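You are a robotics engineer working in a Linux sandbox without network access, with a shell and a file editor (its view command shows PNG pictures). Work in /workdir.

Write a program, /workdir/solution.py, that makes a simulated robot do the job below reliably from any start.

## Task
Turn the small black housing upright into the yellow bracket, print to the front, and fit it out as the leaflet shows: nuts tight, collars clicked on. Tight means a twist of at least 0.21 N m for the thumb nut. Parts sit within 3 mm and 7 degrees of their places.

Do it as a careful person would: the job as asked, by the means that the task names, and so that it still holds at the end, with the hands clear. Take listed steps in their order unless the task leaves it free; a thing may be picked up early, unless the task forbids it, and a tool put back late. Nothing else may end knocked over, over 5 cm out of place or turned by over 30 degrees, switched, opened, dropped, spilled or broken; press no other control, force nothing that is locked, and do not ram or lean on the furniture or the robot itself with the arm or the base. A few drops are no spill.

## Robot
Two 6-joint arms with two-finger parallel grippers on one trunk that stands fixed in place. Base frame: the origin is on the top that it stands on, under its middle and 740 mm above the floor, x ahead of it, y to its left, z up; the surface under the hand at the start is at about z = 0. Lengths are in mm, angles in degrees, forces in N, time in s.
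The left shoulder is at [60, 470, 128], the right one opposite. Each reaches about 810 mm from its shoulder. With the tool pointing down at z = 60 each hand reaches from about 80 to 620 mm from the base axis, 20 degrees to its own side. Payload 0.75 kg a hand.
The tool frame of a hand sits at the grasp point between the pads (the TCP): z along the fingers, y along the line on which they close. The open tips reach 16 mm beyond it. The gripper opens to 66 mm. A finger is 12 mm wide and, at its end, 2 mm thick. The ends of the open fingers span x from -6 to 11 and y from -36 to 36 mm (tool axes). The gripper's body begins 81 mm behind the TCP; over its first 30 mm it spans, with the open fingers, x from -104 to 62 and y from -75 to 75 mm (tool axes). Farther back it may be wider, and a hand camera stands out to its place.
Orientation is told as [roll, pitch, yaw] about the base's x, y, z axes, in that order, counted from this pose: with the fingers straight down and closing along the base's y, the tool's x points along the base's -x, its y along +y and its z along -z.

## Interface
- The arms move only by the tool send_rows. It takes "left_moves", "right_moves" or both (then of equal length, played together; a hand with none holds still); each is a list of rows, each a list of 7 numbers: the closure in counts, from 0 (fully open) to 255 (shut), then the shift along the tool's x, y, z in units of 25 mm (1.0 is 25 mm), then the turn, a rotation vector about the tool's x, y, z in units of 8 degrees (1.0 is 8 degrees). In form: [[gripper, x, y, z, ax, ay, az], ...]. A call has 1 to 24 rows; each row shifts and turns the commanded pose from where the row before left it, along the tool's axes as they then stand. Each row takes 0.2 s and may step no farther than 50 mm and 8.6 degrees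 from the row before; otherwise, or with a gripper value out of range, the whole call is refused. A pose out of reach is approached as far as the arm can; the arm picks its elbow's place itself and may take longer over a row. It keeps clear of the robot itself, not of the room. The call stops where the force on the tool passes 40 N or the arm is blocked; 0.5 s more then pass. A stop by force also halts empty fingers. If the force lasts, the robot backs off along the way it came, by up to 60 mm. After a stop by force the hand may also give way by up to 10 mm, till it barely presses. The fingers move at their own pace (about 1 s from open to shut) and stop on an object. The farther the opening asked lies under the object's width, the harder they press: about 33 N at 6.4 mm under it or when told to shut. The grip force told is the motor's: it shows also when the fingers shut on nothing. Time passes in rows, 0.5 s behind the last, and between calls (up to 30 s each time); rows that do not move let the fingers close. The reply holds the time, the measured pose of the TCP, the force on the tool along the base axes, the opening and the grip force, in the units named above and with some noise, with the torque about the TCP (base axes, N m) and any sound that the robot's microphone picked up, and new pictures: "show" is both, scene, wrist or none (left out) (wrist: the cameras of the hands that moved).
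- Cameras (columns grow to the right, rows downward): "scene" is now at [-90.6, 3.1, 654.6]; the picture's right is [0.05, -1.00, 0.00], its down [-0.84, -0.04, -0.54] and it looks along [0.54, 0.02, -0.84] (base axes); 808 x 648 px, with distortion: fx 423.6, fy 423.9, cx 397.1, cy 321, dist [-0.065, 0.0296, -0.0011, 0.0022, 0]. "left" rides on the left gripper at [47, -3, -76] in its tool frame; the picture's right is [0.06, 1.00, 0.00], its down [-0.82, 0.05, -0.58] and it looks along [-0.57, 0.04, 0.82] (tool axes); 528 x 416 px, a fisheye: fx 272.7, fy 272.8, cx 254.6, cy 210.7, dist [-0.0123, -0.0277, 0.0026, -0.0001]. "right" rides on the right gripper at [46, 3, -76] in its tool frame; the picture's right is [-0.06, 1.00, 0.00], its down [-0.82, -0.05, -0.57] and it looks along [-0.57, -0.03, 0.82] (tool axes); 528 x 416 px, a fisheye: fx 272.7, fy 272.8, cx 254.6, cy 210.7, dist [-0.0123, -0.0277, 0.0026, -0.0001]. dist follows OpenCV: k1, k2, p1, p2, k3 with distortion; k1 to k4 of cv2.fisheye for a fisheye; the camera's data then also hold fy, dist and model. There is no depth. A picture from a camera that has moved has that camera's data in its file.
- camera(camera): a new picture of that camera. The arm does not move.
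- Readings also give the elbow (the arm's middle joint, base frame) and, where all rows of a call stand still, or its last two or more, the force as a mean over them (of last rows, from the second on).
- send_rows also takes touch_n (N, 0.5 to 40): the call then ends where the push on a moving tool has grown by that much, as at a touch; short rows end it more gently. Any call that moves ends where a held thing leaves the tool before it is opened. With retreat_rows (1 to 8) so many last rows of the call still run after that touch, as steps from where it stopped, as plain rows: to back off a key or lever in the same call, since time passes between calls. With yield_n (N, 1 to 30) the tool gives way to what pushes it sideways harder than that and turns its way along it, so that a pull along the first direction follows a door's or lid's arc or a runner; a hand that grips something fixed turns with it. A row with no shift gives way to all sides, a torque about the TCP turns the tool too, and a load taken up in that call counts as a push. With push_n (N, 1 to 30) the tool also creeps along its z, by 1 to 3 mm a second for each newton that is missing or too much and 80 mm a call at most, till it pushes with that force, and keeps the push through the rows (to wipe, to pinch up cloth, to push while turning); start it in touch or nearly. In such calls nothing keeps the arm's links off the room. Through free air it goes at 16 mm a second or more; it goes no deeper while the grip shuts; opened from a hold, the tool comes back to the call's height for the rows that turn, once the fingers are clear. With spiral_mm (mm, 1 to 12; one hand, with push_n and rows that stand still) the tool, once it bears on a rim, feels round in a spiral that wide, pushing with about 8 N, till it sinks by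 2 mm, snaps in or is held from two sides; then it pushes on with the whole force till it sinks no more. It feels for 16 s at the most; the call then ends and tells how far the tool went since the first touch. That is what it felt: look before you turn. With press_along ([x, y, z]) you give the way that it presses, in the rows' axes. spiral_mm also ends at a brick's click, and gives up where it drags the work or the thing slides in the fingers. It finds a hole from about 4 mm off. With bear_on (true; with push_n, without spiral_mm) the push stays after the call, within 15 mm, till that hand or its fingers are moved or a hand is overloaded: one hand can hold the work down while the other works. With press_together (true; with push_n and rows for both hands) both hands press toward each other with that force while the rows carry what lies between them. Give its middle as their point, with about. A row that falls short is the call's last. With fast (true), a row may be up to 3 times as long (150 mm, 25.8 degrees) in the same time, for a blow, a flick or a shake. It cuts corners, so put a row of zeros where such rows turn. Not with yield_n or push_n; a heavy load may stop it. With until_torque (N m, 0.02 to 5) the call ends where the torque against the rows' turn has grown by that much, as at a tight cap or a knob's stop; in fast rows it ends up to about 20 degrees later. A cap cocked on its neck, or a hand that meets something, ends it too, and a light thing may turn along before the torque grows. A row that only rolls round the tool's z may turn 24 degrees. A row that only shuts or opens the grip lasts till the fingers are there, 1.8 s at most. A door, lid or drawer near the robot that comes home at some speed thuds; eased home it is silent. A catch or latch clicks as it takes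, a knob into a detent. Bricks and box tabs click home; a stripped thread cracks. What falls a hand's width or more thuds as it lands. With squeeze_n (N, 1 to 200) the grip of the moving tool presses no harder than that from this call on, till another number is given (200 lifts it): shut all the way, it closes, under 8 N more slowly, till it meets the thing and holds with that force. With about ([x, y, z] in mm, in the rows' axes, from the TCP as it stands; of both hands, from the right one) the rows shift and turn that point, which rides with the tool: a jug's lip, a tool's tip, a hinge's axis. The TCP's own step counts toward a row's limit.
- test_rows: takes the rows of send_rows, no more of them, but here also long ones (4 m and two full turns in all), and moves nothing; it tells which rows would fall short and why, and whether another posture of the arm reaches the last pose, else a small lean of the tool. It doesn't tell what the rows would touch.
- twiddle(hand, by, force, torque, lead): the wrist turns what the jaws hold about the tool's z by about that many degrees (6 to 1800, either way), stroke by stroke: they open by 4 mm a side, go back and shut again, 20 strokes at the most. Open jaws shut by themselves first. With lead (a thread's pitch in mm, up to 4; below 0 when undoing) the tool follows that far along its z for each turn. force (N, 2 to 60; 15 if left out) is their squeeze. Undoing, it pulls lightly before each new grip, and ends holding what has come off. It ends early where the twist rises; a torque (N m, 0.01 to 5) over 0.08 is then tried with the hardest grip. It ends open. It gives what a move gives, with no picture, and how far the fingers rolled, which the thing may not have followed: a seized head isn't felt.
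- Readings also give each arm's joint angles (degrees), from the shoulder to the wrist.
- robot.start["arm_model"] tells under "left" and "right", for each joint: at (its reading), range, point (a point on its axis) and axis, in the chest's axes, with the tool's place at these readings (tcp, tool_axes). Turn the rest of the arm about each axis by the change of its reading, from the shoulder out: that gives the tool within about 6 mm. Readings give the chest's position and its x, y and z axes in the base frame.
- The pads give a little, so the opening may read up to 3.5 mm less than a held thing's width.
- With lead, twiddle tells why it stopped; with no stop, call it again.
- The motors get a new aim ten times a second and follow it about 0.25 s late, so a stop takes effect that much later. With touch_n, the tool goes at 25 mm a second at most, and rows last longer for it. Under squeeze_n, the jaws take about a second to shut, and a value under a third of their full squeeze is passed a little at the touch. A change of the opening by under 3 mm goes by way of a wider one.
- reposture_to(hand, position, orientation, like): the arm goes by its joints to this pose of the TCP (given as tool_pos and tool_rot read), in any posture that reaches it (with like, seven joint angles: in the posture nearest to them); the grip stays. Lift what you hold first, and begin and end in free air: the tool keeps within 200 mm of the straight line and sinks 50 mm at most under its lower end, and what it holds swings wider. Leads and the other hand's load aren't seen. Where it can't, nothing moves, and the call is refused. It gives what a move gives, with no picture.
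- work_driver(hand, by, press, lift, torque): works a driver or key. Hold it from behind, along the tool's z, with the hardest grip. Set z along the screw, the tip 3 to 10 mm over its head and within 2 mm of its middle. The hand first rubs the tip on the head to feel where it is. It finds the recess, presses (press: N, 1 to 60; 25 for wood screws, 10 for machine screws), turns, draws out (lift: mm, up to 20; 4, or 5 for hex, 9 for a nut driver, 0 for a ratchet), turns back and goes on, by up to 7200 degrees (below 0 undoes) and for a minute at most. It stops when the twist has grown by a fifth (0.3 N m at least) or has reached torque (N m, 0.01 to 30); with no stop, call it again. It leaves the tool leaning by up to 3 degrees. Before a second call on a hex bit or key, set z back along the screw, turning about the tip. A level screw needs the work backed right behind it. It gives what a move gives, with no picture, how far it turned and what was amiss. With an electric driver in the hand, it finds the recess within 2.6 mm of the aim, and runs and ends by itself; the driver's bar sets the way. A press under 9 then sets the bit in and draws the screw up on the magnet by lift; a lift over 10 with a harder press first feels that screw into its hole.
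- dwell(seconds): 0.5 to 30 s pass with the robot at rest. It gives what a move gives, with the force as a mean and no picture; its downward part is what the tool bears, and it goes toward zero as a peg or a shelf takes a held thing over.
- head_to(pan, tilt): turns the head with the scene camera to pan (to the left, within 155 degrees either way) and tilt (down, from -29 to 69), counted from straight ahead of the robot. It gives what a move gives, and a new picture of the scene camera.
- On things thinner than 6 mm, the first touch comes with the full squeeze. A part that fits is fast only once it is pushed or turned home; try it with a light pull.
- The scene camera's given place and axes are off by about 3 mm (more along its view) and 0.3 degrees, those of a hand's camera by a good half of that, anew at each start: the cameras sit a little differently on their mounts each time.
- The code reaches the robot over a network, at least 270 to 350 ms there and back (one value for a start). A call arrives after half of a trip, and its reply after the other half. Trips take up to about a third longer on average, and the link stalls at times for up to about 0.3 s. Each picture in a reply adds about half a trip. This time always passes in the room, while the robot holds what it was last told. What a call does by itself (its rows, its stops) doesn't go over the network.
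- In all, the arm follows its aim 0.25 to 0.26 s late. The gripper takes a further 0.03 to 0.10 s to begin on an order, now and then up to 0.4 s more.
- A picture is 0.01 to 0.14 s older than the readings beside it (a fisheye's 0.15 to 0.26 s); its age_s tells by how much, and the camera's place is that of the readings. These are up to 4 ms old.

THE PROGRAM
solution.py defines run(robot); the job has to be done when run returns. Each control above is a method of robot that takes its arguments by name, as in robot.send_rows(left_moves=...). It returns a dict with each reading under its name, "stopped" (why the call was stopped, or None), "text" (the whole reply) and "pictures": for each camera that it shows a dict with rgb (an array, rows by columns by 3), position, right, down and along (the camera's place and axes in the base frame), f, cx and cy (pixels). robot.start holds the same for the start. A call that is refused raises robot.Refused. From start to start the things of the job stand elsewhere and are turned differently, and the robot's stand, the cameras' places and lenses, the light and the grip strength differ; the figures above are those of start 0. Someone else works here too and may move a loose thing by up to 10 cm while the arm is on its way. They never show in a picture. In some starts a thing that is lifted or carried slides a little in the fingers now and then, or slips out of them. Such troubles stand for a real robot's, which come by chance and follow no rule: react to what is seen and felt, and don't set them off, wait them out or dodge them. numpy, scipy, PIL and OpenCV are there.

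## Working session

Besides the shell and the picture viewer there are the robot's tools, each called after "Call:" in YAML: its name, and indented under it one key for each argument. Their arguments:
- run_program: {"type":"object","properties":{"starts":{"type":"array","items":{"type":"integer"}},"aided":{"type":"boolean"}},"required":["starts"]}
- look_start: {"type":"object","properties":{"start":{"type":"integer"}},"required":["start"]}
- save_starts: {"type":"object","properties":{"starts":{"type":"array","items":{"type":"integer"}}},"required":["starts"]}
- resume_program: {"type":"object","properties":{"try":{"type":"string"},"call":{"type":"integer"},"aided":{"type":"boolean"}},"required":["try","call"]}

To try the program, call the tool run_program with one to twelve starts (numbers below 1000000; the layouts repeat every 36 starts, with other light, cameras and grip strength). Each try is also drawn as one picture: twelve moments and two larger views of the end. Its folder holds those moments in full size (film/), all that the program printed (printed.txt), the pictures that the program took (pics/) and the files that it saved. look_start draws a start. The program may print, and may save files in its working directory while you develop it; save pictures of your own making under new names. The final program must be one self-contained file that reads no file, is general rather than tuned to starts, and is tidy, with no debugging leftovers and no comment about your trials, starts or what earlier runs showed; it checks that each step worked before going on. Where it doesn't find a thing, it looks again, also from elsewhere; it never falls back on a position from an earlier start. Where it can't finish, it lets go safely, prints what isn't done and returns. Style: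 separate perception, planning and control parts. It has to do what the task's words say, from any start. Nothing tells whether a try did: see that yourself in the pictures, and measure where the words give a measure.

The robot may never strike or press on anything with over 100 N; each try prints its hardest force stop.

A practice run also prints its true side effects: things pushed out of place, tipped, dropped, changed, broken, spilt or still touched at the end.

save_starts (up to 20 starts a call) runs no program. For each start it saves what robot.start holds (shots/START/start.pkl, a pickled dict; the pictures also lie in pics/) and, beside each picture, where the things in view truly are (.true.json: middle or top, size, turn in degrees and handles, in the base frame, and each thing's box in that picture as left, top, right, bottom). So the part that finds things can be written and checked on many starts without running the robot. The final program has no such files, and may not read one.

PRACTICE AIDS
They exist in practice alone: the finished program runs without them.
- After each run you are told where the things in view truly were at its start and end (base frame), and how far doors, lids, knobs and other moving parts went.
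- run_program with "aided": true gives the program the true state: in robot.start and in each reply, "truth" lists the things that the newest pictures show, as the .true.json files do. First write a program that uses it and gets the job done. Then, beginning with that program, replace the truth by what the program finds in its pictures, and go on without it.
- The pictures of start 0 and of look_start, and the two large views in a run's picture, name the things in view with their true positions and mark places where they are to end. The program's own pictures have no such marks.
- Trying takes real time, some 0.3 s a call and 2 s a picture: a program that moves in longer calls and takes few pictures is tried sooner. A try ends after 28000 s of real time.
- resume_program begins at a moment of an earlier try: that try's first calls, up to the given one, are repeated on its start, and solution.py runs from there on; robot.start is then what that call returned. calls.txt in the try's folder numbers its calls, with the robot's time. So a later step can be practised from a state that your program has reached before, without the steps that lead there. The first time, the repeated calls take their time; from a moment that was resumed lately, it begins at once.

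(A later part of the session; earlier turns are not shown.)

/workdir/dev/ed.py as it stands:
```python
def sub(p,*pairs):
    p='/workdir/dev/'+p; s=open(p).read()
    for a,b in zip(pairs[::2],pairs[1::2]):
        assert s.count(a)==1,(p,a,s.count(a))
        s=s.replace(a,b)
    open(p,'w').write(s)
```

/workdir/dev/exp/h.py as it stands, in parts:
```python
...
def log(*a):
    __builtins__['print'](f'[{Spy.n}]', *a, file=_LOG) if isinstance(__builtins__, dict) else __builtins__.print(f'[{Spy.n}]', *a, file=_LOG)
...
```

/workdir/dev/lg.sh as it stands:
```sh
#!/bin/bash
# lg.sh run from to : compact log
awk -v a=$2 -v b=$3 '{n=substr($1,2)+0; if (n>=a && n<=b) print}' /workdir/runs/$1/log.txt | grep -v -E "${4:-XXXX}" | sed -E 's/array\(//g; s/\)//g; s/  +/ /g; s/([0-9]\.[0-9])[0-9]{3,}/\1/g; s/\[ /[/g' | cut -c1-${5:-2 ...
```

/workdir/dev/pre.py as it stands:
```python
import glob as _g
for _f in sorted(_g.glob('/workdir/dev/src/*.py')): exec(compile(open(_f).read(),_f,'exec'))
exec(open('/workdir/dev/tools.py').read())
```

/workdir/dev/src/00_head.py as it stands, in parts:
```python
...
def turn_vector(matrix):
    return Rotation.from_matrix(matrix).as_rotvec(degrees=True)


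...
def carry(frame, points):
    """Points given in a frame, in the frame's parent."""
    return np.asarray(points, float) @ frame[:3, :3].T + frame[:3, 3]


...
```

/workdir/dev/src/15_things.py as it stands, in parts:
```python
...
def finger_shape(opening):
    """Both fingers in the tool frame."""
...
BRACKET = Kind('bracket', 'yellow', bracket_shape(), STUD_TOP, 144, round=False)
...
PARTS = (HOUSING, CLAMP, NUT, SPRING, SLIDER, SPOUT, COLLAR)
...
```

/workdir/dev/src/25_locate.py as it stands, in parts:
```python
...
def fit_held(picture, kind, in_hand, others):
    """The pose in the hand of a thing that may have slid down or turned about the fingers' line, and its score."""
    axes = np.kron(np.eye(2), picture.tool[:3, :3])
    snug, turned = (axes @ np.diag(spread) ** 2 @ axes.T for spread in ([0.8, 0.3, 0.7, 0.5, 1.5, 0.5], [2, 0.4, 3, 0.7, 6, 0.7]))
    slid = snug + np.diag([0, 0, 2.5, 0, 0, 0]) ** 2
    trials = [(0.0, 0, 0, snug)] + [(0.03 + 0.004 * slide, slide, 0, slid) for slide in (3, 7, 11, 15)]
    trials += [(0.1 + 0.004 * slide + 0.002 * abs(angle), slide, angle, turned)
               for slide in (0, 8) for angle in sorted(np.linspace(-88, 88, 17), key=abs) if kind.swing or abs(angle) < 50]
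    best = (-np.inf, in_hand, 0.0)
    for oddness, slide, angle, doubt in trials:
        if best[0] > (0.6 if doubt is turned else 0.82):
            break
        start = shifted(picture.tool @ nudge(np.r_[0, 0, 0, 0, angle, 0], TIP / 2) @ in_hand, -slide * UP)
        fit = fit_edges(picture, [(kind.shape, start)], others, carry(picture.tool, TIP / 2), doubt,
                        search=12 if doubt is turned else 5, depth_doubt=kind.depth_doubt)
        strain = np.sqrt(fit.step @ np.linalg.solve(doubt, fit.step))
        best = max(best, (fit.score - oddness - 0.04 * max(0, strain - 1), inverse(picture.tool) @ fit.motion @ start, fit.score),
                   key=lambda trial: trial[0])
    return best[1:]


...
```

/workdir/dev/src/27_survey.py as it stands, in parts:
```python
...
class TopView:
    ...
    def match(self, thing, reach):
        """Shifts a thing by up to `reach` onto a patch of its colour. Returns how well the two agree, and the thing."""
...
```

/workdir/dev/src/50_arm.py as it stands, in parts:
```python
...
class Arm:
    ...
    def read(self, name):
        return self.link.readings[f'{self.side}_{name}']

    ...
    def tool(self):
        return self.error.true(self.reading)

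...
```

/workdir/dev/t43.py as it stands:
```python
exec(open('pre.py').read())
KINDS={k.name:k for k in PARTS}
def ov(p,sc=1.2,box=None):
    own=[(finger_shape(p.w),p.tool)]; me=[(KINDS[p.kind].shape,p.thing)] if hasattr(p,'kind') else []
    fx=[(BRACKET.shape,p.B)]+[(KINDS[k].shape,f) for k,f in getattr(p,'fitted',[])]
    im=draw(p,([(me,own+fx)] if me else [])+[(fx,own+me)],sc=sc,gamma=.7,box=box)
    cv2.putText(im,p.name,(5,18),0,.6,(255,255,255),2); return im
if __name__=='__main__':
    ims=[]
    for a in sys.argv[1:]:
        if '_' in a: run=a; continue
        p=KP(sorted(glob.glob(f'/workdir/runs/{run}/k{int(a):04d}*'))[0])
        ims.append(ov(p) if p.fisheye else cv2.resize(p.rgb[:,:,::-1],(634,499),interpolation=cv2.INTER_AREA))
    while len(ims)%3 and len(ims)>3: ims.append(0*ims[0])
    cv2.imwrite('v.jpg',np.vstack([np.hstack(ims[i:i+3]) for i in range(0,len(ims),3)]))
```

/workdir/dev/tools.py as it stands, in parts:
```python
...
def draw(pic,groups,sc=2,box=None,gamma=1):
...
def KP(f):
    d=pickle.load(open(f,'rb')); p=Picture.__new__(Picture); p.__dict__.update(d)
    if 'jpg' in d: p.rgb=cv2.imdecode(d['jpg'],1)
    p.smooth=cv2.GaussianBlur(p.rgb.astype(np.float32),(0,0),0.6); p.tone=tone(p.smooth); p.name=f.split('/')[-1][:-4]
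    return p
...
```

Call:
run_program:
  starts: [124,93,94,95,96,97,99,100]

```text
start 124: the program ran to its end; ended at 1389 s after 704 calls; force stops 0; side effects: none; picture: runs/034_start124/film.png
truly, at the start (base frame, mm): small black housing middle [133.0, 251.0, 19.0], turned -101.0 degrees; green spring middle [162.0, 50.0, 23.0], turned -166.0 degrees; white slider middle [408.0, 268.0, 7.0], turned 146.0 degrees; toe clamp middle [318.0, -200.0, 6.0], turned -71.0 degrees; grey hose spout middle [295.0, -447.0, 25.0], turned 9.0 degrees; toe clamp middle [136.0, -356.0, 6.0], turned -88.0 degrees; grey hose spout middle [378.0, -63.0, 25.0], turned 119.0 degrees; thumb nut middle [82.0, -193.0, 8.0], turned -84.0 degrees; orange collar middle [466.0, -204.0, 10.0], turned -125.0 degrees; thumb nut middle [170.0, -276.0, 8.0], turned -54.0 degrees; orange collar middle [226.0, -399.0, 10.0], turned -121.0 degrees; leaflet middle [570.0, 87.0, 133.0], turned -83.0 degrees
truly, at the end (base frame, mm): small black housing middle [255.0, -1.0, 99.0], turned -90.0 degrees; green spring middle [254.0, 30.0, 135.0], turned -154.0 degrees; white slider middle [254.0, 30.0, 164.0], turned 97.0 degrees; toe clamp middle [256.0, -86.0, 66.0], turned -90.0 degrees; grey hose spout middle [254.0, -31.0, 142.0], turned 84.0 degrees; toe clamp middle [256.0, 86.0, 66.0], turned 90.0 degrees; grey hose spout middle [255.0, 29.0, 197.0], turned 154.0 degrees; thumb nut middle [255.0, 105.0, 80.0], turned -99.0 degrees; orange collar middle [255.0, -31.0, 129.0], turned -96.0 degrees; thumb nut middle [255.0, -105.0, 80.0], turned -65.0 degrees; orange collar middle [255.0, 29.0, 184.0], turned 56.0 degrees
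Could not fit the right toe clamp: the toe clamp has slipped out of the fingers.
Could not fit the right thumb nut: the thumb nut has slipped out of the fingers.
Could not fit the slider: the slider has slipped out of the fingers.
Could not fit the slider: it is not seen in its place.
The cable guide is assembled.

start 93: the program ran to its end; ended at 1720 s after 941 calls; force stops 0; side effects: none; picture: runs/034_start93/film.png
truly, at the start (base frame, mm): small black housing middle [158.0, 146.0, 19.0], turned -59.0 degrees; green spring middle [-18.0, 257.0, 23.0], turned -25.0 degrees; white slider middle [340.0, 292.0, 7.0], turned 31.0 degrees; toe clamp middle [411.0, -80.0, 6.0], turned -150.0 degrees; grey hose spout middle [387.0, 154.0, 25.0], turned 22.0 degrees; toe clamp middle [233.0, -256.0, 6.0], turned 154.0 degrees; grey hose spout middle [148.0, -33.0, 25.0], turned -39.0 degrees; thumb nut middle [52.0, -348.0, 8.0], turned -123.0 degrees; orange collar middle [311.0, -275.0, 10.0], turned -107.0 degrees; thumb nut middle [233.0, -335.0, 8.0], turned -82.0 degrees; orange collar middle [466.0, -311.0, 10.0], turned -84.0 degrees; leaflet middle [576.0, 25.0, 133.0], turned -92.0 degrees
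truly, at the end (base frame, mm): small black housing middle [255.0, -50.0, 99.0], turned -90.0 degrees; toe clamp middle [255.0, -136.0, 66.0], turned -90.0 degrees; grey hose spout middle [255.0, -20.0, 197.0], turned -9.0 degrees; toe clamp middle [255.0, 37.0, 66.0], turned 90.0 degrees; grey hose spout middle [255.0, -80.0, 142.0], turned -29.0 degrees; thumb nut middle [255.0, 55.0, 80.0], turned -67.0 degrees; orange collar middle [255.0, -20.0, 184.0], turned -62.0 degrees; thumb nut middle [255.0, -155.0, 80.0], turned -85.0 degrees; orange collar middle [255.0, -80.0, 129.0], turned -39.0 degrees
Could not calibrate the left arm: its camera does not find the bracket.
Could not fit the slider: it is not seen in its place.
The cable guide is assembled.

start 94: the program ran to its end; ended at 1466 s after 800 calls; force stops 0; side effects: none; picture: runs/034_start94/film.png
truly, at the start (base frame, mm): small black housing middle [300.0, 302.0, 19.0], turned -88.0 degrees; green spring middle [464.0, 429.0, 23.0], turned -107.0 degrees; white slider middle [103.0, 277.0, 7.0], turned -39.0 degrees; toe clamp middle [441.0, -155.0, 6.0], turned 17.0 degrees; grey hose spout middle [272.0, -140.0, 25.0], turned 114.0 degrees; toe clamp middle [432.0, 91.0, 6.0], turned -100.0 degrees; grey hose spout middle [202.0, -243.0, 25.0], turned 16.0 degrees; thumb nut middle [133.0, -240.0, 8.0], turned -108.0 degrees; orange collar middle [288.0, -234.0, 10.0], turned -120.0 degrees; thumb nut middle [316.0, -319.0, 8.0], turned -163.0 degrees; orange collar middle [386.0, -225.0, 10.0], turned 59.0 degrees; leaflet middle [645.0, -76.0, 133.0], turned -85.0 degrees
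truly, at the end (base frame, mm): small black housing middle [305.0, 50.0, 99.0], turned -90.0 degrees; green spring middle [305.0, 81.0, 135.0], turned -161.0 degrees; white slider middle [306.0, 80.0, 164.0], turned -24.0 degrees; toe clamp middle [305.0, -37.0, 66.0], turned -90.0 degrees; grey hose spout middle [305.0, 81.0, 197.0], turned 27.0 degrees; toe clamp middle [306.0, 137.0, 66.0], turned 91.0 degrees; grey hose spout middle [305.0, 20.0, 142.0], turned 17.0 degrees; thumb nut middle [305.0, 155.0, 80.0], turned -121.0 degrees; orange collar middle [305.0, 20.0, 129.0], turned -104.0 degrees; thumb nut middle [305.0, -55.0, 80.0], turned -149.0 degrees; orange collar middle [305.0, 80.0, 184.0], turned -76.0 degrees
Could not fit the left toe clamp: the fingers did not get hold of the toe clamp.
The cable guide is assembled.

start 95: the program ran to its end; ended at 1273 s after 642 calls; force stops 0; side effects: none; picture: runs/034_start95/film.png
truly, at the start (base frame, mm): small black housing middle [299.0, 312.0, 19.0], turned -92.0 degrees; green spring middle [413.0, 75.0, 23.0], turned 151.0 degrees; white slider middle [133.0, 211.0, 7.0], turned 81.0 degrees; toe clamp middle [375.0, -397.0, 6.0], turned -107.0 degrees; grey hose spout middle [578.0, -208.0, 25.0], turned -35.0 degrees; toe clamp middle [404.0, -150.0, 6.0], turned -54.0 degrees; grey hose spout middle [264.0, -379.0, 25.0], turned -174.0 degrees; thumb nut middle [177.0, -199.0, 8.0], turned -68.0 degrees; orange collar middle [298.0, -290.0, 10.0], turned -76.0 degrees; thumb nut middle [264.0, -210.0, 8.0], turned 167.0 degrees; orange collar middle [410.0, -241.0, 10.0], turned -116.0 degrees; leaflet middle [638.0, 57.0, 133.0], turned -87.0 degrees
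truly, at the end (base frame, mm): small black housing middle [305.0, 50.0, 99.0], turned -90.0 degrees; green spring middle [305.0, 80.0, 135.0], turned 131.0 degrees; white slider middle [305.0, 79.0, 164.0], turned 96.0 degrees; toe clamp middle [306.0, 137.0, 66.0], turned 90.0 degrees; grey hose spout middle [306.0, 80.0, 197.0], turned -38.0 degrees; toe clamp middle [306.0, -37.0, 66.0], turned -90.0 degrees; grey hose spout middle [305.0, 19.0, 142.0], turned -153.0 degrees; thumb nut middle [305.0, -55.0, 80.0], turned -141.0 degrees; orange collar middle [305.0, 80.0, 184.0], turned 114.0 degrees; thumb nut middle [305.0, 155.0, 80.0], turned -154.0 degrees; orange collar middle [305.0, 20.0, 129.0], turned -86.0 degrees
Could not fit the housing: the housing is not where it was.
Could not fit the left thumb nut: the thumb nut has slipped out of the fingers.
The cable guide is assembled.

start 96: the program ran to its end; ended at 1252 s after 605 calls; force stops 0; side effects: none; picture: runs/034_start96/film.png
truly, at the start (base frame, mm): small black housing middle [255.0, 241.0, 19.0], turned -89.0 degrees; green spring middle [415.0, 184.0, 23.0], turned 115.0 degrees; white slider middle [116.0, 314.0, 7.0], turned 64.0 degrees; toe clamp middle [394.0, -148.0, 6.0], turned -2.0 degrees; grey hose spout middle [426.0, -33.0, 25.0], turned -90.0 degrees; toe clamp middle [374.0, 50.0, 6.0], turned 20.0 degrees; grey hose spout middle [439.0, -100.0, 25.0], turned 51.0 degrees; thumb nut middle [179.0, -235.0, 8.0], turned -88.0 degrees; orange collar middle [355.0, -241.0, 10.0], turned 45.0 degrees; thumb nut middle [214.0, -351.0, 8.0], turned -68.0 degrees; orange collar middle [328.0, -328.0, 10.0], turned -68.0 degrees; leaflet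 middle [587.0, 0.0, 133.0], turned -89.0 degrees
truly, at the end (base frame, mm): small black housing middle [255.0, 0.0, 99.0], turned -90.0 degrees; green spring middle [256.0, 30.0, 135.0], turned 104.0 degrees; white slider middle [255.0, 30.0, 164.0], turned 84.0 degrees; toe clamp middle [255.0, -87.0, 66.0], turned -91.0 degrees; grey hose spout middle [255.0, 29.0, 197.0], turned -59.0 degrees; toe clamp middle [256.0, 87.0, 66.0], turned 90.0 degrees; grey hose spout middle [255.0, -30.0, 142.0], turned 82.0 degrees; thumb nut middle [255.0, -105.0, 80.0], turned -109.0 degrees; orange collar middle [255.0, -30.0, 129.0], turned 60.0 degrees; thumb nut middle [255.0, 105.0, 80.0], turned -59.0 degrees; orange collar middle [255.0, 30.0, 184.0], turned 113.0 degrees
The cable guide is assembled.

start 97: the program ran to its end; ended at 1323 s after 641 calls; force stops 0; side effects: none; picture: runs/034_start97/film.png
truly, at the start (base frame, mm): small black housing middle [368.0, 314.0, 19.0], turned -59.0 degrees; green spring middle [199.0, 370.0, 23.0], turned 142.0 degrees; white slider middle [186.0, 444.0, 7.0], turned 51.0 degrees; toe clamp middle [480.0, -218.0, 6.0], turned 112.0 degrees; grey hose spout middle [114.0, -245.0, 25.0], turned 45.0 degrees; toe clamp middle [33.0, -92.0, 6.0], turned 170.0 degrees; grey hose spout middle [388.0, -394.0, 25.0], turned -152.0 degrees; thumb nut middle [238.0, -188.0, 8.0], turned -93.0 degrees; orange collar middle [442.0, -101.0, 10.0], turned -119.0 degrees; thumb nut middle [409.0, -172.0, 8.0], turned -29.0 degrees; orange collar middle [325.0, -297.0, 10.0], turned 41.0 degrees; leaflet middle [625.0, 135.0, 133.0], turned -91.0 degrees
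truly, at the end (base frame, mm): small black housing middle [306.0, 51.0, 99.0], turned -90.0 degrees; green spring middle [306.0, 80.0, 135.0], turned 106.0 degrees; white slider middle [305.0, 80.0, 164.0], turned 97.0 degrees; toe clamp middle [305.0, -37.0, 66.0], turned -90.0 degrees; grey hose spout middle [306.0, 20.0, 142.0], turned 28.0 degrees; toe clamp middle [305.0, 138.0, 66.0], turned 90.0 degrees; grey hose spout middle [306.0, 81.0, 197.0], turned 98.0 degrees; thumb nut middle [305.0, -55.0, 80.0], turned -111.0 degrees; orange collar middle [306.0, 21.0, 129.0], turned -104.0 degrees; thumb nut middle [305.0, 155.0, 80.0], turned 13.0 degrees; orange collar middle [306.0, 81.0, 184.0], turned -124.0 degrees
The cable guide is assembled.

start 99: the program ran to its end; ended at 1154 s after 605 calls; force stops 0; side effects: none; picture: runs/034_start99/film.png
truly, at the start (base frame, mm): small black housing middle [261.0, 346.0, 19.0], turned -106.0 degrees; green spring middle [369.0, 171.0, 23.0], turned 69.0 degrees; white slider middle [3.0, 169.0, 7.0], turned -26.0 degrees; toe clamp middle [112.0, -216.0, 6.0], turned -109.0 degrees; grey hose spout middle [400.0, 86.0, 25.0], turned -174.0 degrees; toe clamp middle [129.0, 53.0, 6.0], turned 70.0 degrees; grey hose spout middle [291.0, -341.0, 25.0], turned -4.0 degrees; thumb nut middle [198.0, -222.0, 8.0], turned -68.0 degrees; orange collar middle [237.0, -147.0, 10.0], turned -98.0 degrees; thumb nut middle [253.0, -251.0, 8.0], turned -83.0 degrees; orange collar middle [359.0, -200.0, 10.0], turned -85.0 degrees; leaflet middle [606.0, 31.0, 133.0], turned -85.0 degrees
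truly, at the end (base frame, mm): small black housing middle [255.0, 100.0, 99.0], turned -89.0 degrees; green spring middle [255.0, 130.0, 135.0], turned 46.0 degrees; white slider middle [254.0, 130.0, 164.0], turned 23.0 degrees; toe clamp middle [256.0, 13.0, 66.0], turned -90.0 degrees; grey hose spout middle [255.0, 70.0, 142.0], turned 172.0 degrees; toe clamp middle [256.0, 188.0, 66.0], turned 90.0 degrees; grey hose spout middle [255.0, 130.0, 197.0], turned 56.0 degrees; thumb nut middle [255.0, -5.0, 80.0], turned -104.0 degrees; orange collar middle [255.0, 130.0, 184.0], turned 157.0 degrees; thumb nut middle [255.0, 205.0, 80.0], turned -59.0 degrees; orange collar middle [255.0, 70.0, 129.0], turned 156.0 degrees
The cable guide is assembled.

start 100: the program ran to its end; ended at 1460 s after 740 calls; force stops 1, the hardest at 45 N; side effects: none; picture: runs/034_start100/film.png
truly, at the start (base frame, mm): small black housing middle [214.0, 233.0, 19.0], turned -85.0 degrees; green spring middle [339.0, 148.0, 23.0], turned 69.0 degrees; white slider middle [141.0, 351.0, 7.0], turned -153.0 degrees; toe clamp middle [257.0, -446.0, 6.0], turned -60.0 degrees; grey hose spout middle [232.0, -344.0, 25.0], turned -115.0 degrees; toe clamp middle [404.0, -80.0, 6.0], turned -130.0 degrees; grey hose spout middle [350.0, -165.0, 25.0], turned -148.0 degrees; thumb nut middle [69.0, -246.0, 8.0], turned -85.0 degrees; orange collar middle [241.0, -192.0, 10.0], turned -128.0 degrees; thumb nut middle [175.0, -223.0, 8.0], turned -66.0 degrees; orange collar middle [368.0, -286.0, 10.0], turned -50.0 degrees; leaflet middle [597.0, -8.0, 133.0], turned -85.0 degrees
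truly, at the end (base frame, mm): small black housing middle [255.0, 0.0, 99.0], turned -90.0 degrees; green spring middle [255.0, 30.0, 135.0], turned 54.0 degrees; white slider middle [255.0, 31.0, 164.0], turned -68.0 degrees; toe clamp middle [255.0, 87.0, 66.0], turned 90.0 degrees; grey hose spout middle [255.0, 30.0, 197.0], turned 66.0 degrees; toe clamp middle [256.0, -88.0, 66.0], turned -90.0 degrees; grey hose spout middle [256.0, -30.0, 142.0], turned -118.0 degrees; thumb nut middle [255.0, -105.0, 80.0], turned -132.0 degrees; orange collar middle [255.0, 30.0, 184.0], turned 172.0 degrees; thumb nut middle [255.0, 105.0, 80.0], turned 127.0 degrees; orange collar middle [255.0, -30.0, 129.0], turned -20.0 degrees
Could not fit the left thumb nut: the thumb nut has slipped out of the fingers.
The cable guide is assembled.
```

```bash
cd /workdir/dev; grep -n -E 'TROUBLE|! ' ../runs/034_start100/log.txt | grep -v -E 'heard|torque against|sank|creep|push' | cut -c1-200 | head -20; echo; grep -E 'TASK|TROUBLE|NOT IN' ../runs/034_start93/log.txt | cut -c1-120; ./lg.sh 034_start93 0 45 'lower|patch' 150
```

```text
55:[48]     ! stopped in row 3 (left hand): the force on the tool passed its limit at 45 N (the readings are from after the stop); the commanded pose is now the mea
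239:[244]     ! stopped in row 16 (right hand): the torque grew by the amount asked; the commanded pose is now the measured one
278:[291]     ! stopped in row 8 (left hand): the held thing left the tool; the commanded pose is now the measured one
279:[291] TROUBLE fit the left thumb nut the thumb nut has slipped out of the fingers
451:[494]     ! stopped in row 6 (left hand): the torque grew by the amount asked; the commanded pose is now the measured one

[0] TASK find the bracket t 0.0 cpu 1
[5] TASK calibrate the left arm t 13.6 cpu 14
[23] TROUBLE calibrate the left arm its camera does not find the bracket
[38] TASK calibrate the right arm t 84.6 cpu 21
[51] TASK take stock t 110.6 cpu 23
[51] TASK fit the housing t 110.6 cpu 24
[115] TASK fit the right toe clamp t 291.8 cpu 101
[184] NOT IN right toe clamp
[207] TASK fit the left toe clamp t 422.7 cpu 112
[262] TASK fit the right thumb nut t 537.2 cpu 135
[293] TASK tighten the right thumb nut t 584.4 cpu 141
[337] TASK fit the left thumb nut t 686.0 cpu 143
[371] TASK tighten the left thumb nut t 757.5 cpu 165
[536] TASK fit the spring t 1052.2 cpu 171
[576] TASK fit the slider t 1128.3 cpu 187
[616] NOT IN slider
[633] NOT IN slider
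[660] TROUBLE fit the slider it is not seen in its place
[667] TASK fit the short spout t 1298.8 cpu 219
[711] TASK fit the tall spout t 1375.9 cpu 229
[752] TASK fit the short collar t 1446.5 cpu 237
[816] NOT IN short collar
[843] TASK fit the tall collar t 1576.1 cpu 249
[909] NOT IN tall collar
[0] TASK find the bracket t 0.0 cpu 1
[5] SURVEY ousing[159. 146.]L collar[468. -313.] collar[312. -277.] mb nut[232. -336.] mb nut[52. -349.] spring[-17. 256.] spout[148. -33.] clamp[233.
[5] TASK calibrate the left arm t 13.6 cpu 14
[8] calibrate left [47.5 -3.5 -76.6] 0.26 352 [18.7 -3.4 17.1 -1.1 -3.9 2.3]
[11] calibrate left [47.5 -3.6 -76.7] 0.18 261 [3.5 -5.3 8. -0.3 -2.4 -0.9]
[14] calibrate left [47.5 -3.7 -76.7] 0.22 249 [-4.7 -2.3 -23.5 2.1 1.7 -0.8]
[17] calibrate left [47.5 -3.8 -76.7] 0.26 260 [8.7 -12.5 9.8 0.9 -4. -4.5]
[20] calibrate left [47.5 -3.8 -76.7] 0.22 286 [-4.2 14.8 -6.3 2.6 -1.7 -1. ]
[23] calibrate left [47.5 -3.9 -76.7] 1.0 261 [8.3 -7.2 -3.4 2.8 -6.6 -7.3]
[23] TROUBLE calibrate the left arm its camera does not find the bracket
[29] calibrate left [47.5 -3.9 -76.7] 1.0 301 [-0. 0.6 -0.1 0.3 -0.1 -0.1]
[32] calibrate left [47.5 -3.9 -76.7] 0.98 292 [0.4 0.4 1.7 -0.3 -0.3 0. ]
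[35] calibrate left [47.5 -3.9 -76.7] 0.96 268 [-1.8 -2.4 1.3 0.5 -0.8 -0.1]
[38] calibrate left [47.5 -4. -76.7] 0.97 217 [0.8 1.1 -2.3 0.1 -0.1 0.2]
[38] TASK calibrate the right arm t 84.6 cpu 21
[42] calibrate right [49.7 4.4 -78.1] 0.98 284 [1.4 -1.8 1.2 -0.5 0.7 3.8]
[45] calibrate right [49.7 4.4 -78.1] 0.98 319 [-0.4 -1.2 0.6 -0.1 0.4 0.3]
```

```bash
cd /workdir/dev; cat src/20_vision.py | sed -n 95,240p; cat src/30_calib.py
```

```text
@dataclass
class Outline:
    """Edge points that should be visible, with their picture normals and the change of tone across them."""
    points: np.ndarray
    normals: np.ndarray
    change: np.ndarray  # direction in which the tone changes across the edge
    gauge: np.ndarray   # weights of red, green and blue that measure this change, 1 when in full
    shiny: np.ndarray   # whether one side is metal, which may be the brighter or the darker
    body: np.ndarray


def visible_outline(picture, bodies, others, clear=3.0):
    """The edges of `bodies` that part two different surfaces, as far as no other body hides them."""
    points = np.vstack([carry(frame, shape.points) for shape, frame in bodies])
    tangents = np.vstack([shape.tangents @ frame[:3, :3].T for shape, frame in bodies])
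    body = np.concatenate([np.full(len(shape.points), n) for n, (shape, _) in enumerate(bodies)])
    pixels = picture.project(points)
    along = picture.project(points + 0.5 * tangents) - pixels
    normals = unit(along) @ np.array([[0.0, 1.0], [-1.0, 0.0]])
    eye, everything = picture.pose[:3, 3], list(bodies) + list(others)

    def probe(index, offsets):
        spots = pixels[index] + np.multiply.outer(offsets, normals[index])
        surface, owner = surfaces_met(eye, picture.rays(spots.reshape(-1, 2)), everything)
        return surface.reshape(len(offsets), -1), owner.reshape(len(offsets), -1)

    keep = np.flatnonzero(picture.shows(pixels) & (np.linalg.norm(along, axis=1) > 0.05))
    close, owner = probe(keep, [-0.03, 0.03])
    parts = (close[0] != close[1]) & np.any(owner == body[keep], 0)
    keep, close = keep[parts], close[:, parts]
    wide, _ = probe(keep, [-1.2, 1.2, -clear, clear])
    plain = np.all(wide[:2] == close, 0)
    plain &= np.all(wide != SURFACE['finger'], 0) | np.any(close == SURFACE['finger'], 0) & (clear == 0)
    keep, close = keep[plain], close[:, plain]
    change = tone(PAINT[close[1]]) - tone(PAINT[close[0]])
    shiny = np.isin(close, SHINY).any(0) & (np.abs(change[:, 0]) < 0.2)
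    change[shiny, 0] = 0.12
    middle = PAINT[close].mean(0)
    gauge = np.einsum('nkc,nc->nk', tone(middle[:, None] + np.eye(3)) - tone(middle)[:, None], unit(change))
    gauge /= np.linalg.norm(change, axis=1, keepdims=True) + 0.1
    return Outline(points[keep], normals[keep], unit(change), gauge, shiny, body[keep])


def edge_strength(picture, outline, spots, span, pick=slice(None)):
    """How much the picture changes at `spots` (point, trial, 2) in the way that each edge should; 1 is in full."""
    def across(image, distance):
        step = distance * outline.normals[pick, None, :]
        return picture.sample(image, spots + step) - picture.sample(image, spots - step)

    shiny = outline.shiny[pick]
    amount = np.einsum('ntc,nc->nt', across(picture.smooth, span), outline.gauge[pick])
    seen = across(picture.tone, max(span, 1.6))
    darker = np.minimum(across(picture.tone[..., 0], span), 0) * shiny[:, None]
    amount -= 1800 * darker * outline.gauge[pick].mean(1, keepdims=True).clip(0)
    seen[shiny, :, 0] = np.abs(seen[shiny, :, 0])
    agreement = np.einsum('ntc,nc->nt', unit(seen), outline.change[pick])
    return np.maximum(amount, 0) * np.clip(2.5 * agreement - 0.75, 0, 1)


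def best_shift(picture, outline, reach):
    """The shift of the whole outline, in pixels, that lays it best on the picture's edges."""
    pick = np.linspace(0, len(outline.points) - 1, min(len(outline.points), 160)).astype(int)
    steps = np.arange(-reach, reach + 0.1, 2.0 if reach > 12 else 1.0)
    shifts = np.stack(np.meshgrid(steps, steps), -1).reshape(-1, 2)
    strength = edge_strength(picture, outline, picture.project(outline.points[pick])[:, None, :] + shifts, 2.5, pick)
    score = (strength / (strength + 0.3)).mean(0)
    return shifts[np.argmax(score * (1 - 0.15 * (shifts ** 2).sum(1) / reach ** 2))]


def nearest_edges(picture, pixels, outline, reach):
    """For each outline point, the offset of its edge along the normal and that edge's weight."""
    offsets = np.arange(-reach - 0.5, reach + 0.6, 0.5)
    spots = pixels[:, None, :] + offsets[:, None] * outline.normals[:, None, :]
    strength = edge_strength(picture, outline, spots, 0.9)
    before, here, after = strength[:, :-2], strength[:, 1:-1], strength[:, 2:]
    quality = ((here >= before) & (here > after)) * here ** 2 / (here ** 2 + 0.1 ** 2)
    best = np.argmax(quality * np.abs(here) ** 0.4 * np.exp(-0.4 * (offsets[1:-1] / reach) ** 2), 1)
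    row = np.arange(len(best))
    before, here, after = before[row, best], here[row, best], after[row, best]
    fine = 0.25 * (after - before) / np.maximum(2 * here - before - after, 1e-6)
    return offsets[1:-1][best] + np.clip(fine, -0.25, 0.25), quality[row, best]


@dataclass
class Fit:
    motion: np.ndarray       # takes the bodies from where they were thought to be to where they are seen
    score: float             # share of the expected edges that the picture shows
    count: int               # number of expected edge points
    information: np.ndarray  # what the edges tell of the shift and turn about the pivot
    evidence: np.ndarray     # the information times the shift and turn that the edges alone would give
    step: np.ndarray         # the motion as a shift and a turn about the pivot


def fit_edges(picture, bodies, others, pivot, spread, search=0, reaches=(6, 4, 2.5, 2), clear=3.0, depth_doubt=0.0, start=np.zeros(6)):
    """Moves the bodies, as one, onto their edges in the picture.

    `spread` is the prior uncertainty (deviations or a covariance) of the shift and turn about `pivot`,
    `search` how many pixels off the bodies may be at first, and `depth_doubt` how well at best their
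    apparent size tells their distance.
    """
    pivot = np.asarray(pivot, float)
    sight = np.r_[depth_doubt * unit(pivot - picture.pose[:3, 3]), 0, 0, 0]
    spread = np.asarray(spread, float)
    prior = np.linalg.inv(spread if spread.ndim == 2 else np.diag(spread ** 2))
    step, information, score, count = start, np.zeros((6, 6)), 0.0, 0
    rough = max(shape.rough for shape, _ in bodies)

    def pixels_and_slopes(points):
        here = picture.project(carry(nudge(step, pivot), points))
        return here, np.stack([(picture.project(carry(nudge(step + 0.01 * axis, pivot), points)) - here) / 0.01
                               for axis in np.eye(6)], -1)

    for reach in ([None] if search else []) + list(reaches):
        motion = nudge(step, pivot)
        outline = visible_outline(picture, [(shape, motion @ frame) for shape, frame in bodies], others, clear)
        count = len(outline.points)
        if count < 10:
            return Fit(motion, 0.0, count, np.zeros((6, 6)), np.zeros(6), step)
        points = carry(inverse(motion), outline.points)
        pixels, slopes = pixels_and_slopes(points)
        if reach is None:
            slopes = slopes.reshape(-1, 6)
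            wanted = np.tile(best_shift(picture, outline, search), count)
            step = step + np.linalg.solve(slopes.T @ slopes / count + prior, slopes.T @ wanted / count)
            continue
        offsets, quality = nearest_edges(picture, pixels, outline, reach)
        slopes = np.einsum('nc,ncp->np', outline.normals, slopes)
        change = np.zeros(6)
        for width in np.geomspace(reach, max(0.6, reach / 5), 6):
            weights = quality / (1 + ((offsets - slopes @ change) / width) ** 2) ** 2
            weights *= min(1.0, 100 / count) / max(0.5, width) ** 2
            information = slopes.T @ (weights[:, None] * slopes)
            change = np.linalg.solve(information + prior, slopes.T @ (weights * offsets) - prior @ step)
        step = step + change
        near = np.abs(offsets - slopes @ change) < 1.2 + rough * np.linalg.norm(slopes[:, :3], axis=1)
        score = float(np.mean(np.minimum(1, 2 * quality) * near))
    soften = np.linalg.inv(np.eye(6) + information @ np.outer(sight, sight))
    information, evidence = soften @ information, soften @ (information + prior) @ step
    step = np.linalg.solve(information + prior, evidence)
    return Fit(nudge(step, pivot), score, count, information, evidence, step)


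class PoseError:
    """Kalman filter for how far a tool truly lies from its reading.

    The error is linear in offsets, scale errors and sag of the joints, an offset of the whole arm and one of
    the tool; the rest is a local term that fades with the distance from the last observation.
    """
    SPREAD = np.r_[0.8, 0.8, 1.0, 2.0, 2.0, 2.0,  [0.5] * 6,  0.2, 0.4, 0.3, 0.6,  3.0, 3.0, 2.0,  1.0, 1.0, 1.0, 0.5, 0.5, 0.5,
                   0.7, 0.7, 0.7, 0.15, 0.15, 0.15]
    USUAL_JOINTS = np.array([60.0, 20.0, 70.0, 0.0, 80.0, 0.0])

    def __init__(self, linkage):
        self.linkage = linkage
        self.state = np.zeros(len(self.SPREAD))
        self.covariance = np.diag(self.SPREAD ** 2)
        self.last_seen = pose()

    def _fading(self, reading):
        step = difference(reading, self.last_seen)
        return np.exp(-np.linalg.norm(step[:3]) / 150 - np.linalg.norm(step[3:]) / 90)

    def _terms(self, reading):
        posture, tcp = self.linkage.posture(reading), reading[:3, 3]
        joints = np.vstack([np.radians(np.cross(posture.axes, tcp - posture.points)).T, posture.axes.T])
        _, shoulder, elbow, wrist = posture.points[:4]
        weights = (((shoulder + elbow) / 2, 8, 1), ((elbow + wrist) / 2, 8, 2), (wrist + 0.35 * (tcp - wrist), 9, 4))
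        torques = [sum(np.cross(place - posture.points[j], -weight * UP) @ posture.axes[j] / 1000
                       for place, weight, last in weights if j <= last) for j in range(1, 5)]
        usual = self.USUAL_JOINTS * [-np.sign(shoulder[1]), 1, 1, 1, 1, 1]
        return np.hstack([joints, joints * np.radians(posture.joints - usual), joints[:, 1:5] * torques, np.eye(6)[:, :3],
                          np.kron(np.eye(2), reading[:3, :3]), np.eye(6)])

    def _carried_to(self, reading):
        keep = np.r_[np.ones(len(self.state) - 6), np.full(6, self._fading(reading))]
        return keep * self.state, self.covariance * np.outer(keep, keep) + np.diag((1 - keep ** 2) * self.SPREAD ** 2)

    def true(self, reading):
        return displaced(reading, self._terms(reading) @ self._carried_to(reading)[0])

    def reading(self, true):
        reading = true
        for _ in range(2):
            reading = displaced(reading, difference(true, self.true(reading)))
        return reading

    def doubt(self, reading):
        """Covariance of the true pose."""
        terms = self._terms(reading)
        return terms @ self._carried_to(reading)[1] @ terms.T

    def learn(self, reading, information, evidence, noise):
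        """Takes in that the true pose lies off the estimate by x, where information @ x = evidence."""
        terms = self._terms(reading)
        state, covariance = self._carried_to(reading)
        soften = np.linalg.inv(np.eye(6) + information @ np.diag(np.square(noise)))
        self.covariance = np.linalg.inv(np.linalg.inv(covariance) + terms.T @ soften @ information @ terms)
        self.state = state + self.covariance @ terms.T @ soften @ evidence
        self.last_seen = reading
```

```bash
cd /workdir/dev; ./lg.sh 034_start100 36 62 'patch' 200; cat t64.py
```

```text
[36] lower 12 [-3.6 -1.9 -0. ] [-0. 0.7 -0. ]
[37] lower 4 [-2.2 -0.3 -0.9] [-0. 0.6 -0.1]
[38] lower 0 [-0.3 0.4 -2.2] [-0.3 0. -0.2]
[40] closed 41.5 [0.3 -0.3 2.5 -0.3 0.1 -0.1]
[43] localise 0.98 97 [-0.8 1.2 -0. -0.1 -0.1 0. ]
[43] load 0.61 [0.1 -0.5 -0.2] [0.3 0.6 -0.1]
[46] localise 1.0 112 [1. -0.3 2.6 -0.4 0.5 -0.3]
[46] load 0.2 [0.3 0.4 -0.1] [0.2 0.5 0.2]
[47] lower 14 [4.9 -6.9 14.9] [0.3 -2.7 0.5]
[48] ! stopped in row 3 (left hand: the force on the tool passed its limit at 45 N (the readings are from after the stop; the commanded pose is now the mea
[48] lower 6 [4.2 -6. 17.8] [0.4 -2.8 -0.6]
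[49] down [6.1 -14.6 23.8 -3.6 -1. -0. ] [0.3, 1.2, 2.4]
[52] PLAN housing [76.1 165.4 0. ] [('left', [0., -10., 0.], [254.3, 0.5, 12. ], 6]
[55] localise 0.93 239 [2.3 -0.8 -0.7 -0.1 0.1 -0. ]
[55] edges 1 0.66 0.66 322 [-1.4 8. 0.5 0.1 -0.3 0.3]
[55] measure housing [-1. 8.1 0.5 0.1 -0.3 0.3]
[56] lower 12 [-0.5 -0.5 1.9] [-0.2 0.2 -0.1]
[57] lower 4 [0.5 0.6 -0.7] [0.1 -0.4 -0.2]
[58] lower 0 [0.6 -0.3 -0.9] [0.4 -0.9 -0.3]
[60] closed 41.5 [0.3 0.2 1.1 1.1 0.2 -0.3]
exec(open('pre.py').read())
run,n=sys.argv[1],int(sys.argv[2])
D=pickle.load(open(f'/workdir/runs/{run}/calls.pkl','rb')); C=D['calls']; S=pickle.load(open('/workdir/shots/16/start.pkl','rb'))
np.set_printoptions(precision=1,suppress=True,linewidth=200)
for k,name,a,r in C:
    if name!='send_rows': continue
    if k==n:
        side='left' if 'left_moves' in a else 'right'
        L=Linkage(S['arm_model'][side],np.array(S['chest position']))
        T=toolpose(prev,side); print('limits',L.limits.T,'sh',L.shoulder)
        for i,row in enumerate(a[side+'_moves']):
            T=T@pose(np.array(row[1:4])*25,turn(np.array(row[4:])*8)); p=L.posture(T)
            print(i+1,T[:3,3],tool_angles(T),'j',p.joints,'slack',round(p.slack),'elbow',p.points[2],'wrist',p.points[3],round(row[0]))
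        print(r['text'][:900]); print('end',toolpose(r,side)[:3,3],tool_angles(toolpose(r,side)),r[side+'_joint angles'])
    prev=r
```

```bash
cd /workdir/dev; ./lg.sh 034_start100 28 36 'patch|lower' 250; python3 t43.py 034_start100 43 46 55; python3 t64.py 034_start100 47 | head -6;  python3 t64.py 034_start100 48 | cut -c1-200 | head -14
```

```text
[30] calibrate right [49.2 2.4 -80.2] 0.98 327 [0.2 -0.9 1. 0. 0. -0. ]
[30] TASK take stock t 70.3 cpu 18
[30] TASK fit the housing t 70.3 cpu 18
[32] SURVEY ousing[214. 234.]L collar[369. -287.] collar[242. -193.] mb nut[174. -222.] mb nut[70. -245.] spring[341. 149.] clamp[256. -447.] clamp[404. -81.] spout[351. -165.] spout[233. -346.] slider[142. 353.] [507.4 -15.6]
[32] PLAN housing [127.5 226.7 18.7] [('left', [0., -48., 0.], [70., 180., 0.], 9, ('left', [0., -10., 0.], [254.3, 0.5, 12. ], 6]
[35] localise 0.94 49 [2.4 2. -0.2 -0. -0. 0.3]
[35] edges 0 0.86 0.86 259 [-1.4 -0.9 0.5 0.4 -0.3 -0.2]
[35] measure housing [-1.4 -0.7 0.1 0.4 -0.3 -0.2]
limits [[-175. -104.    2. -175.    8. -175.]
 [ 175.   70.  178.  175.  126.  175.]] sh [ 60.  469.9 127.9]
1 [104.4 198.3 156.1] [-62.3 -48.3   3.3] j [-103.5  -35.7  148.8   52.7   42.1  -75.5] slack 29 elbow [ 89.7 593.2 406.3] wrist [ 25.1 324.9 288.8] 255
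2 [104.4 198.3 156.1] [-62.3 -48.3   3.3] j [-103.5  -35.7  148.8   52.7   42.1  -75.5] slack 29 elbow [ 89.7 593.2 406.3] wrist [ 25.1 324.9 288.8] 255
t: 135.3
left_tool_pos: [107.0, 192.8, 175.7]
limits [[-175. -104.    2. -175.    8. -175.]
 [ 175.   70.  178.  175.  126.  175.]] sh [ 60.  469.9 127.9]
1 [105.4 195.  164.5] [-62.8 -50.4   3.2] j [-103.6  -36.5  148.6   54.8   41.9  -76.4] slack 29 elbow [ 90.8 596.6 404.6] wrist [ 25.2 326.6 291.8] 255
2 [103.9 197.1 153.5] [-62.6 -49.2   3.2] j [-103.9  -35.4  149.6   55.1   41.2  -77.9] slack 28 elbow [ 90.  591.6 406.9] wrist [ 24.5 326.  283.9] 255
3 [103.9 197.1 153.5] [-62.6 -49.2   3.2] j [-103.9  -35.4  149.6   55.1   41.2  -77.9] slack 28 elbow [ 90.  591.6 406.9] wrist [ 24.5 326.  283.9] 255
t: 136.8
left_tool_pos: [106.8, 194.3, 170.2]
left_tool_rot: [1.9, -51.8, -61.4]
left_force: [1.2, 1.6, -2.4]
left_torque: [-0.2, 0.11, -0.11]
left_width: 39.8
left_grip_force: 32.8
left_joint angles: [103.6, -37.2, 0.0, 148.6, -56.0, 41.7, 77.7]
left_elbow: [92.1, 599.7, 400.1]
```

View /workdir/dev/v.jpg

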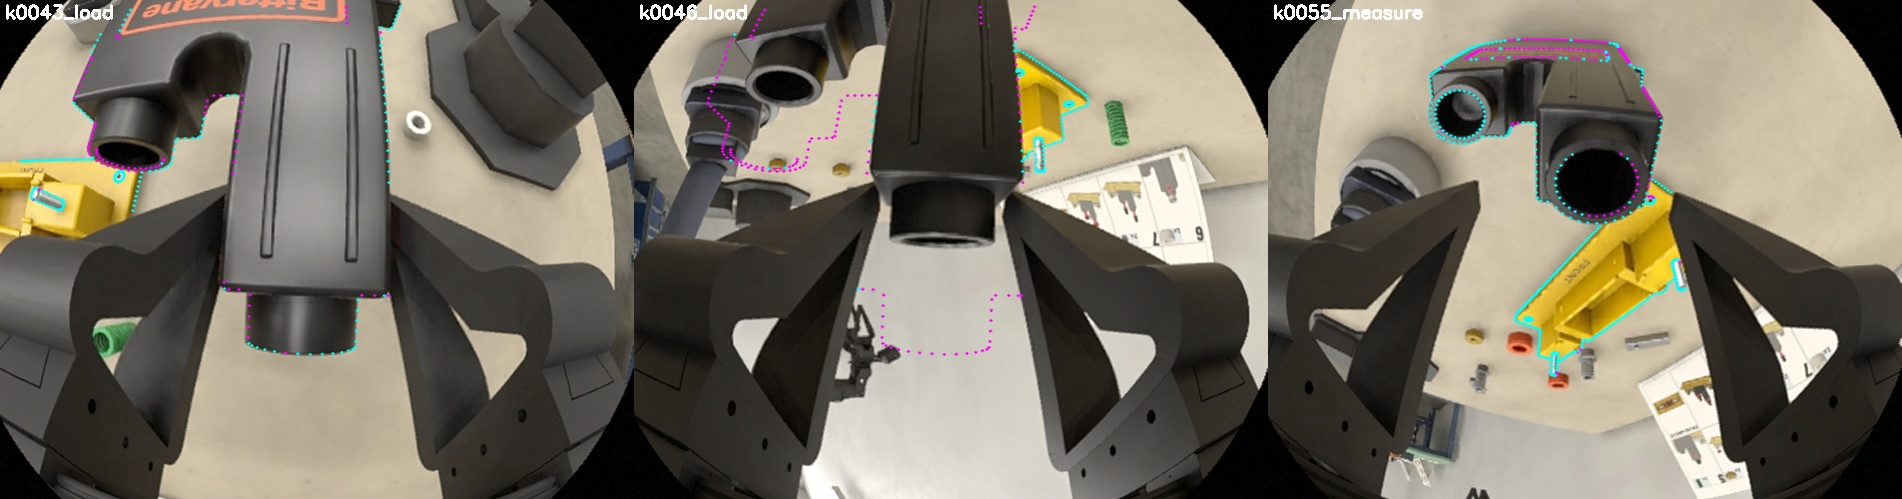

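```bash
cd /workdir/runs; python3 - <<'E'
import glob,re,collections,numpy as np
H=collections.defaultdict(list); low=[]
for r in sorted(glob.glob('02[789]_*')+glob.glob('03*_*')):
    try: L=open(r+'/log.txt').read().splitlines()
    except: continue
    step=None
    for l in L:
        m=re.match(r'\[\d+\] (PLAN|CLEAR) (.*?) \[',l)
        if m: step=m.group(2).split()[-1]
        m=re.match(r'\[(\d+)\] load ([\d.]+) (.*)',l)
        if m:
            H[step].append(float(m.group(2)))
            if float(m.group(2))<0.42: low.append((r,m.group(1),step,m.group(2)))
for k,v in H.items(): print(k,len(v),np.percentile(v,[1,5,25,50,75]).round(2))
for x in low: print(*x)
E
```

```text
housing 176 [0.35 0.45 0.54 0.6  0.65]
clamp 219 [0.64 0.68 0.76 0.82 0.86]
nut 215 [0.58 0.62 0.7  0.76 0.86]
spring 112 [0.47 0.5  0.59 0.65 0.7 ]
slider 153 [0.43 0.51 0.63 0.79 0.9 ]
spout 240 [0.48 0.63 0.73 0.79 0.85]
collar 111 [0.6  0.62 0.66 0.71 0.74]
028_start79 82 housing 0.4
029_start83 474 slider 0.4
029_start84 44 housing 0.13
029_start84 74 housing 0.41
031_start119 47 housing 0.4
032_start92 681 spout 0.38
034_start100 46 housing 0.2
034_start94 589 spring 0.39
```

```bash
cd /workdir/dev; ./lg.sh 029_start84 38 56 'patch' 150; python3 t43.py 029_start84 41 44 53
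```

```text
[38] lower 0 [-0.6 0.5 0.4] [-0.1 0. 0. ]
[40] closed 41.5 [0.8 -0.5 -0.4 -0.1 0. 0. ]
[44] localise 0.0 0 [0. 0. 0. 0. 0. 0.]
[44] load 0.13 [-0.4 -0. -0.3] [0.1 -0.1 -0.1]
[45] lower 14 [0.2 0.4 -0.7] [0.4 -0.3 0. ]
[46] lower 6 [-1.3 0.2 -2.8] [-0.1 0.5 -0.4]
[47] down [0.3 -4.6 -23.4 -0.5 0.1 0. ] [-0.9, 1.0, 0.4]
[50] PLAN housing [350.3 395.4 0. ] [('left', [0., -10., 0.], [154.7, 49.7, 12. ], 7]
[53] localise 0.0 0 [0. 0. 0. 0. 0. 0.]
[53] edges [(0.09, 320, [-1.5, 1. , -0.3, -0. , -0.1, -0.5]]
[53] TROUBLE fit the housing the housing is not where it wasTraceback (most recent call last):
  File "/workdir/dev/t43.py", line 12, in <module>
    p=KP(sorted(glob.glob(f'/workdir/runs/{run}/k{int(a):04d}*'))[0])
         ~~~~~~~~~~~~~~~~~~~~~~~~~~~~~~~~~~~~~~~~~~~~~~~~~~~~~~~~^^^
IndexError: list index out of range
```

View /workdir/dev/v.jpg

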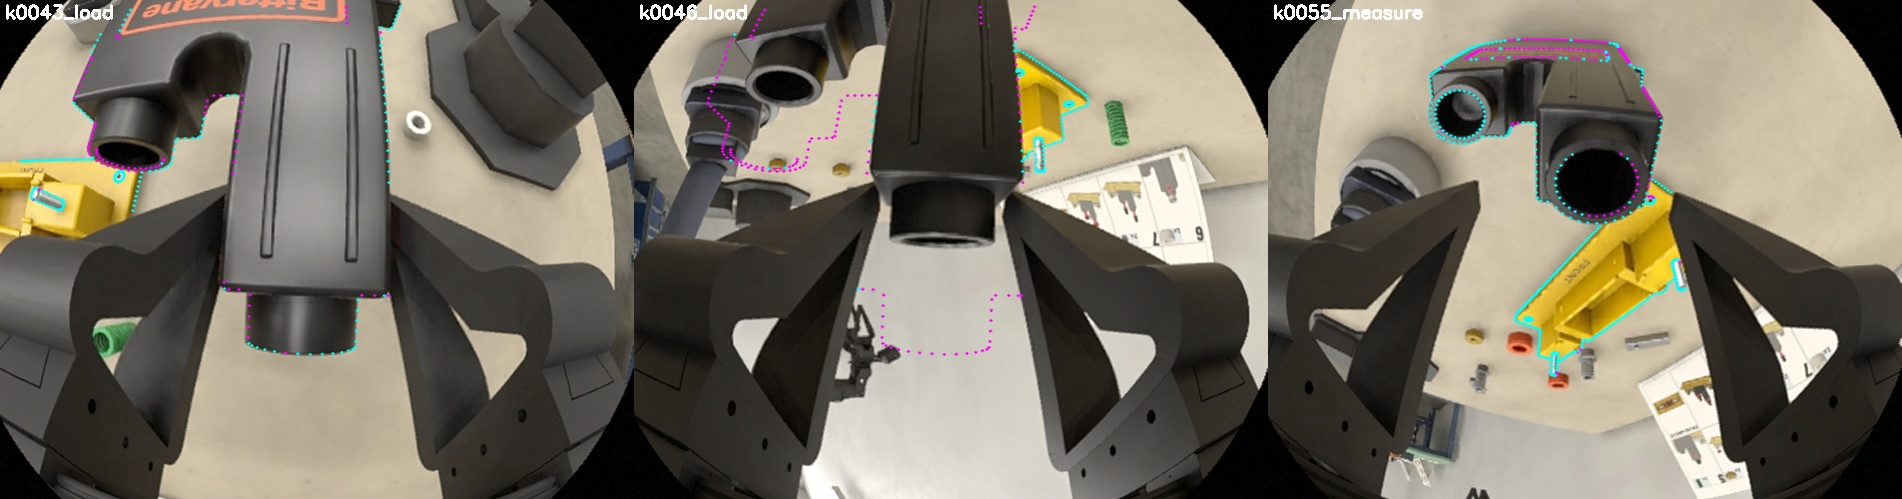

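```bash
cd /workdir/dev; cat > /tmp/e.py <<'E'
from ed import sub
sub('src/25_locate.py',
'''    trials = [(0.0, 0, 0, snug)] + [(0.03 + 0.004 * slide, slide, 0, slid) for slide in (3, 7, 11, 15)]
    trials += [(0.1 + 0.004 * slide + 0.002 * abs(angle), slide, angle, turned)
               for slide in (0, 8) for angle in sorted(np.linspace(-88, 88, 17), key=abs) if kind.swing or abs(angle) < 50]
    best = (-np.inf, in_hand, 0.0)
    for oddness, slide, angle, doubt in trials:
        if best[0] > (0.6 if doubt is turned else 0.82):
            break
''',
'''    farthest = max(16, kind.height - kind.grip[2] - 6)
    trials = [(0.0, 0, 0, snug)] + [(0.03 + 0.004 * slide, slide, 0, slid) for slide in np.arange(3, farthest, 4)]
    trials += [(0.1 + 0.004 * slide + 0.002 * abs(angle), slide, angle, turned) for slide in np.arange(0, farthest, 8)
               for angle in sorted(np.linspace(-88, 88, 17), key=abs) if kind.swing or abs(angle) < 50]
    best = (-np.inf, in_hand, 0.0)
    for oddness, slide, angle, doubt in trials:
        if best[0] > (0.82 if doubt is not turned else 0.6 if slide < 16 else 0.4):
            break
''')
E
PYTHONPATH=. python3 /tmp/e.py; cat > t72.py <<'E'
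exec(open('pre.py').read())
def log(*a): pass
KINDS={k.name:k for k in PARTS}
ims=[]
for f in sys.argv[1:]:
    p=KP(glob.glob(f'/workdir/runs/{f}*')[0]); k=KINDS[p.kind]; t0=time.time()
    others=[(finger_shape(p.w),p.tool),(BRACKET.shape,p.B)]+[(KINDS[n].shape,q) for n,q in getattr(p,'fitted',[])]
    ih,sc=fit_held(p,k,p.gripped,others)
    print(f,round(sc,2),carry(ih,k.grip)-carry(p.gripped,k.grip),turn_vector(ih[:3,:3]@p.gripped[:3,:3].T),round(time.time()-t0,1))
    ims.append(draw(p,[([(k.shape,p.tool@ih)],others)],1.2))
cv2.imwrite('v.jpg',np.hstack(ims[:3]))
E
python3 t72.py 034_start100/k0046 029_start84/k0044 031_start119/k0047 034_start100/k0043 028_start79/k0082 029_start84/k0074
```

```text
034_start100/k0046 0.65 [21.73  0.06 18.51] [-0.    0.11 -0.35] 7.8
029_start84/k0044 0.59 [-9.06 -0.65 -2.85] [ -0.25 -56.38   0.03] 16.3
031_start119/k0047 0.39 [0.44 0.1  0.02] [-0.06 -0.61 -0.  ] 15.7
034_start100/k0043 0.6 [ 0.12 -0.5  -0.24] [ 0.36  0.62 -0.04] 8.0
028_start79/k0082 0.4 [-0.15  0.45 -0.4 ] [-0.55  1.15  0.25] 17.7
029_start84/k0074 0.45 [ 4.92  0.06 -1.75] [-0.87 30.13 -0.41] 14.7
```

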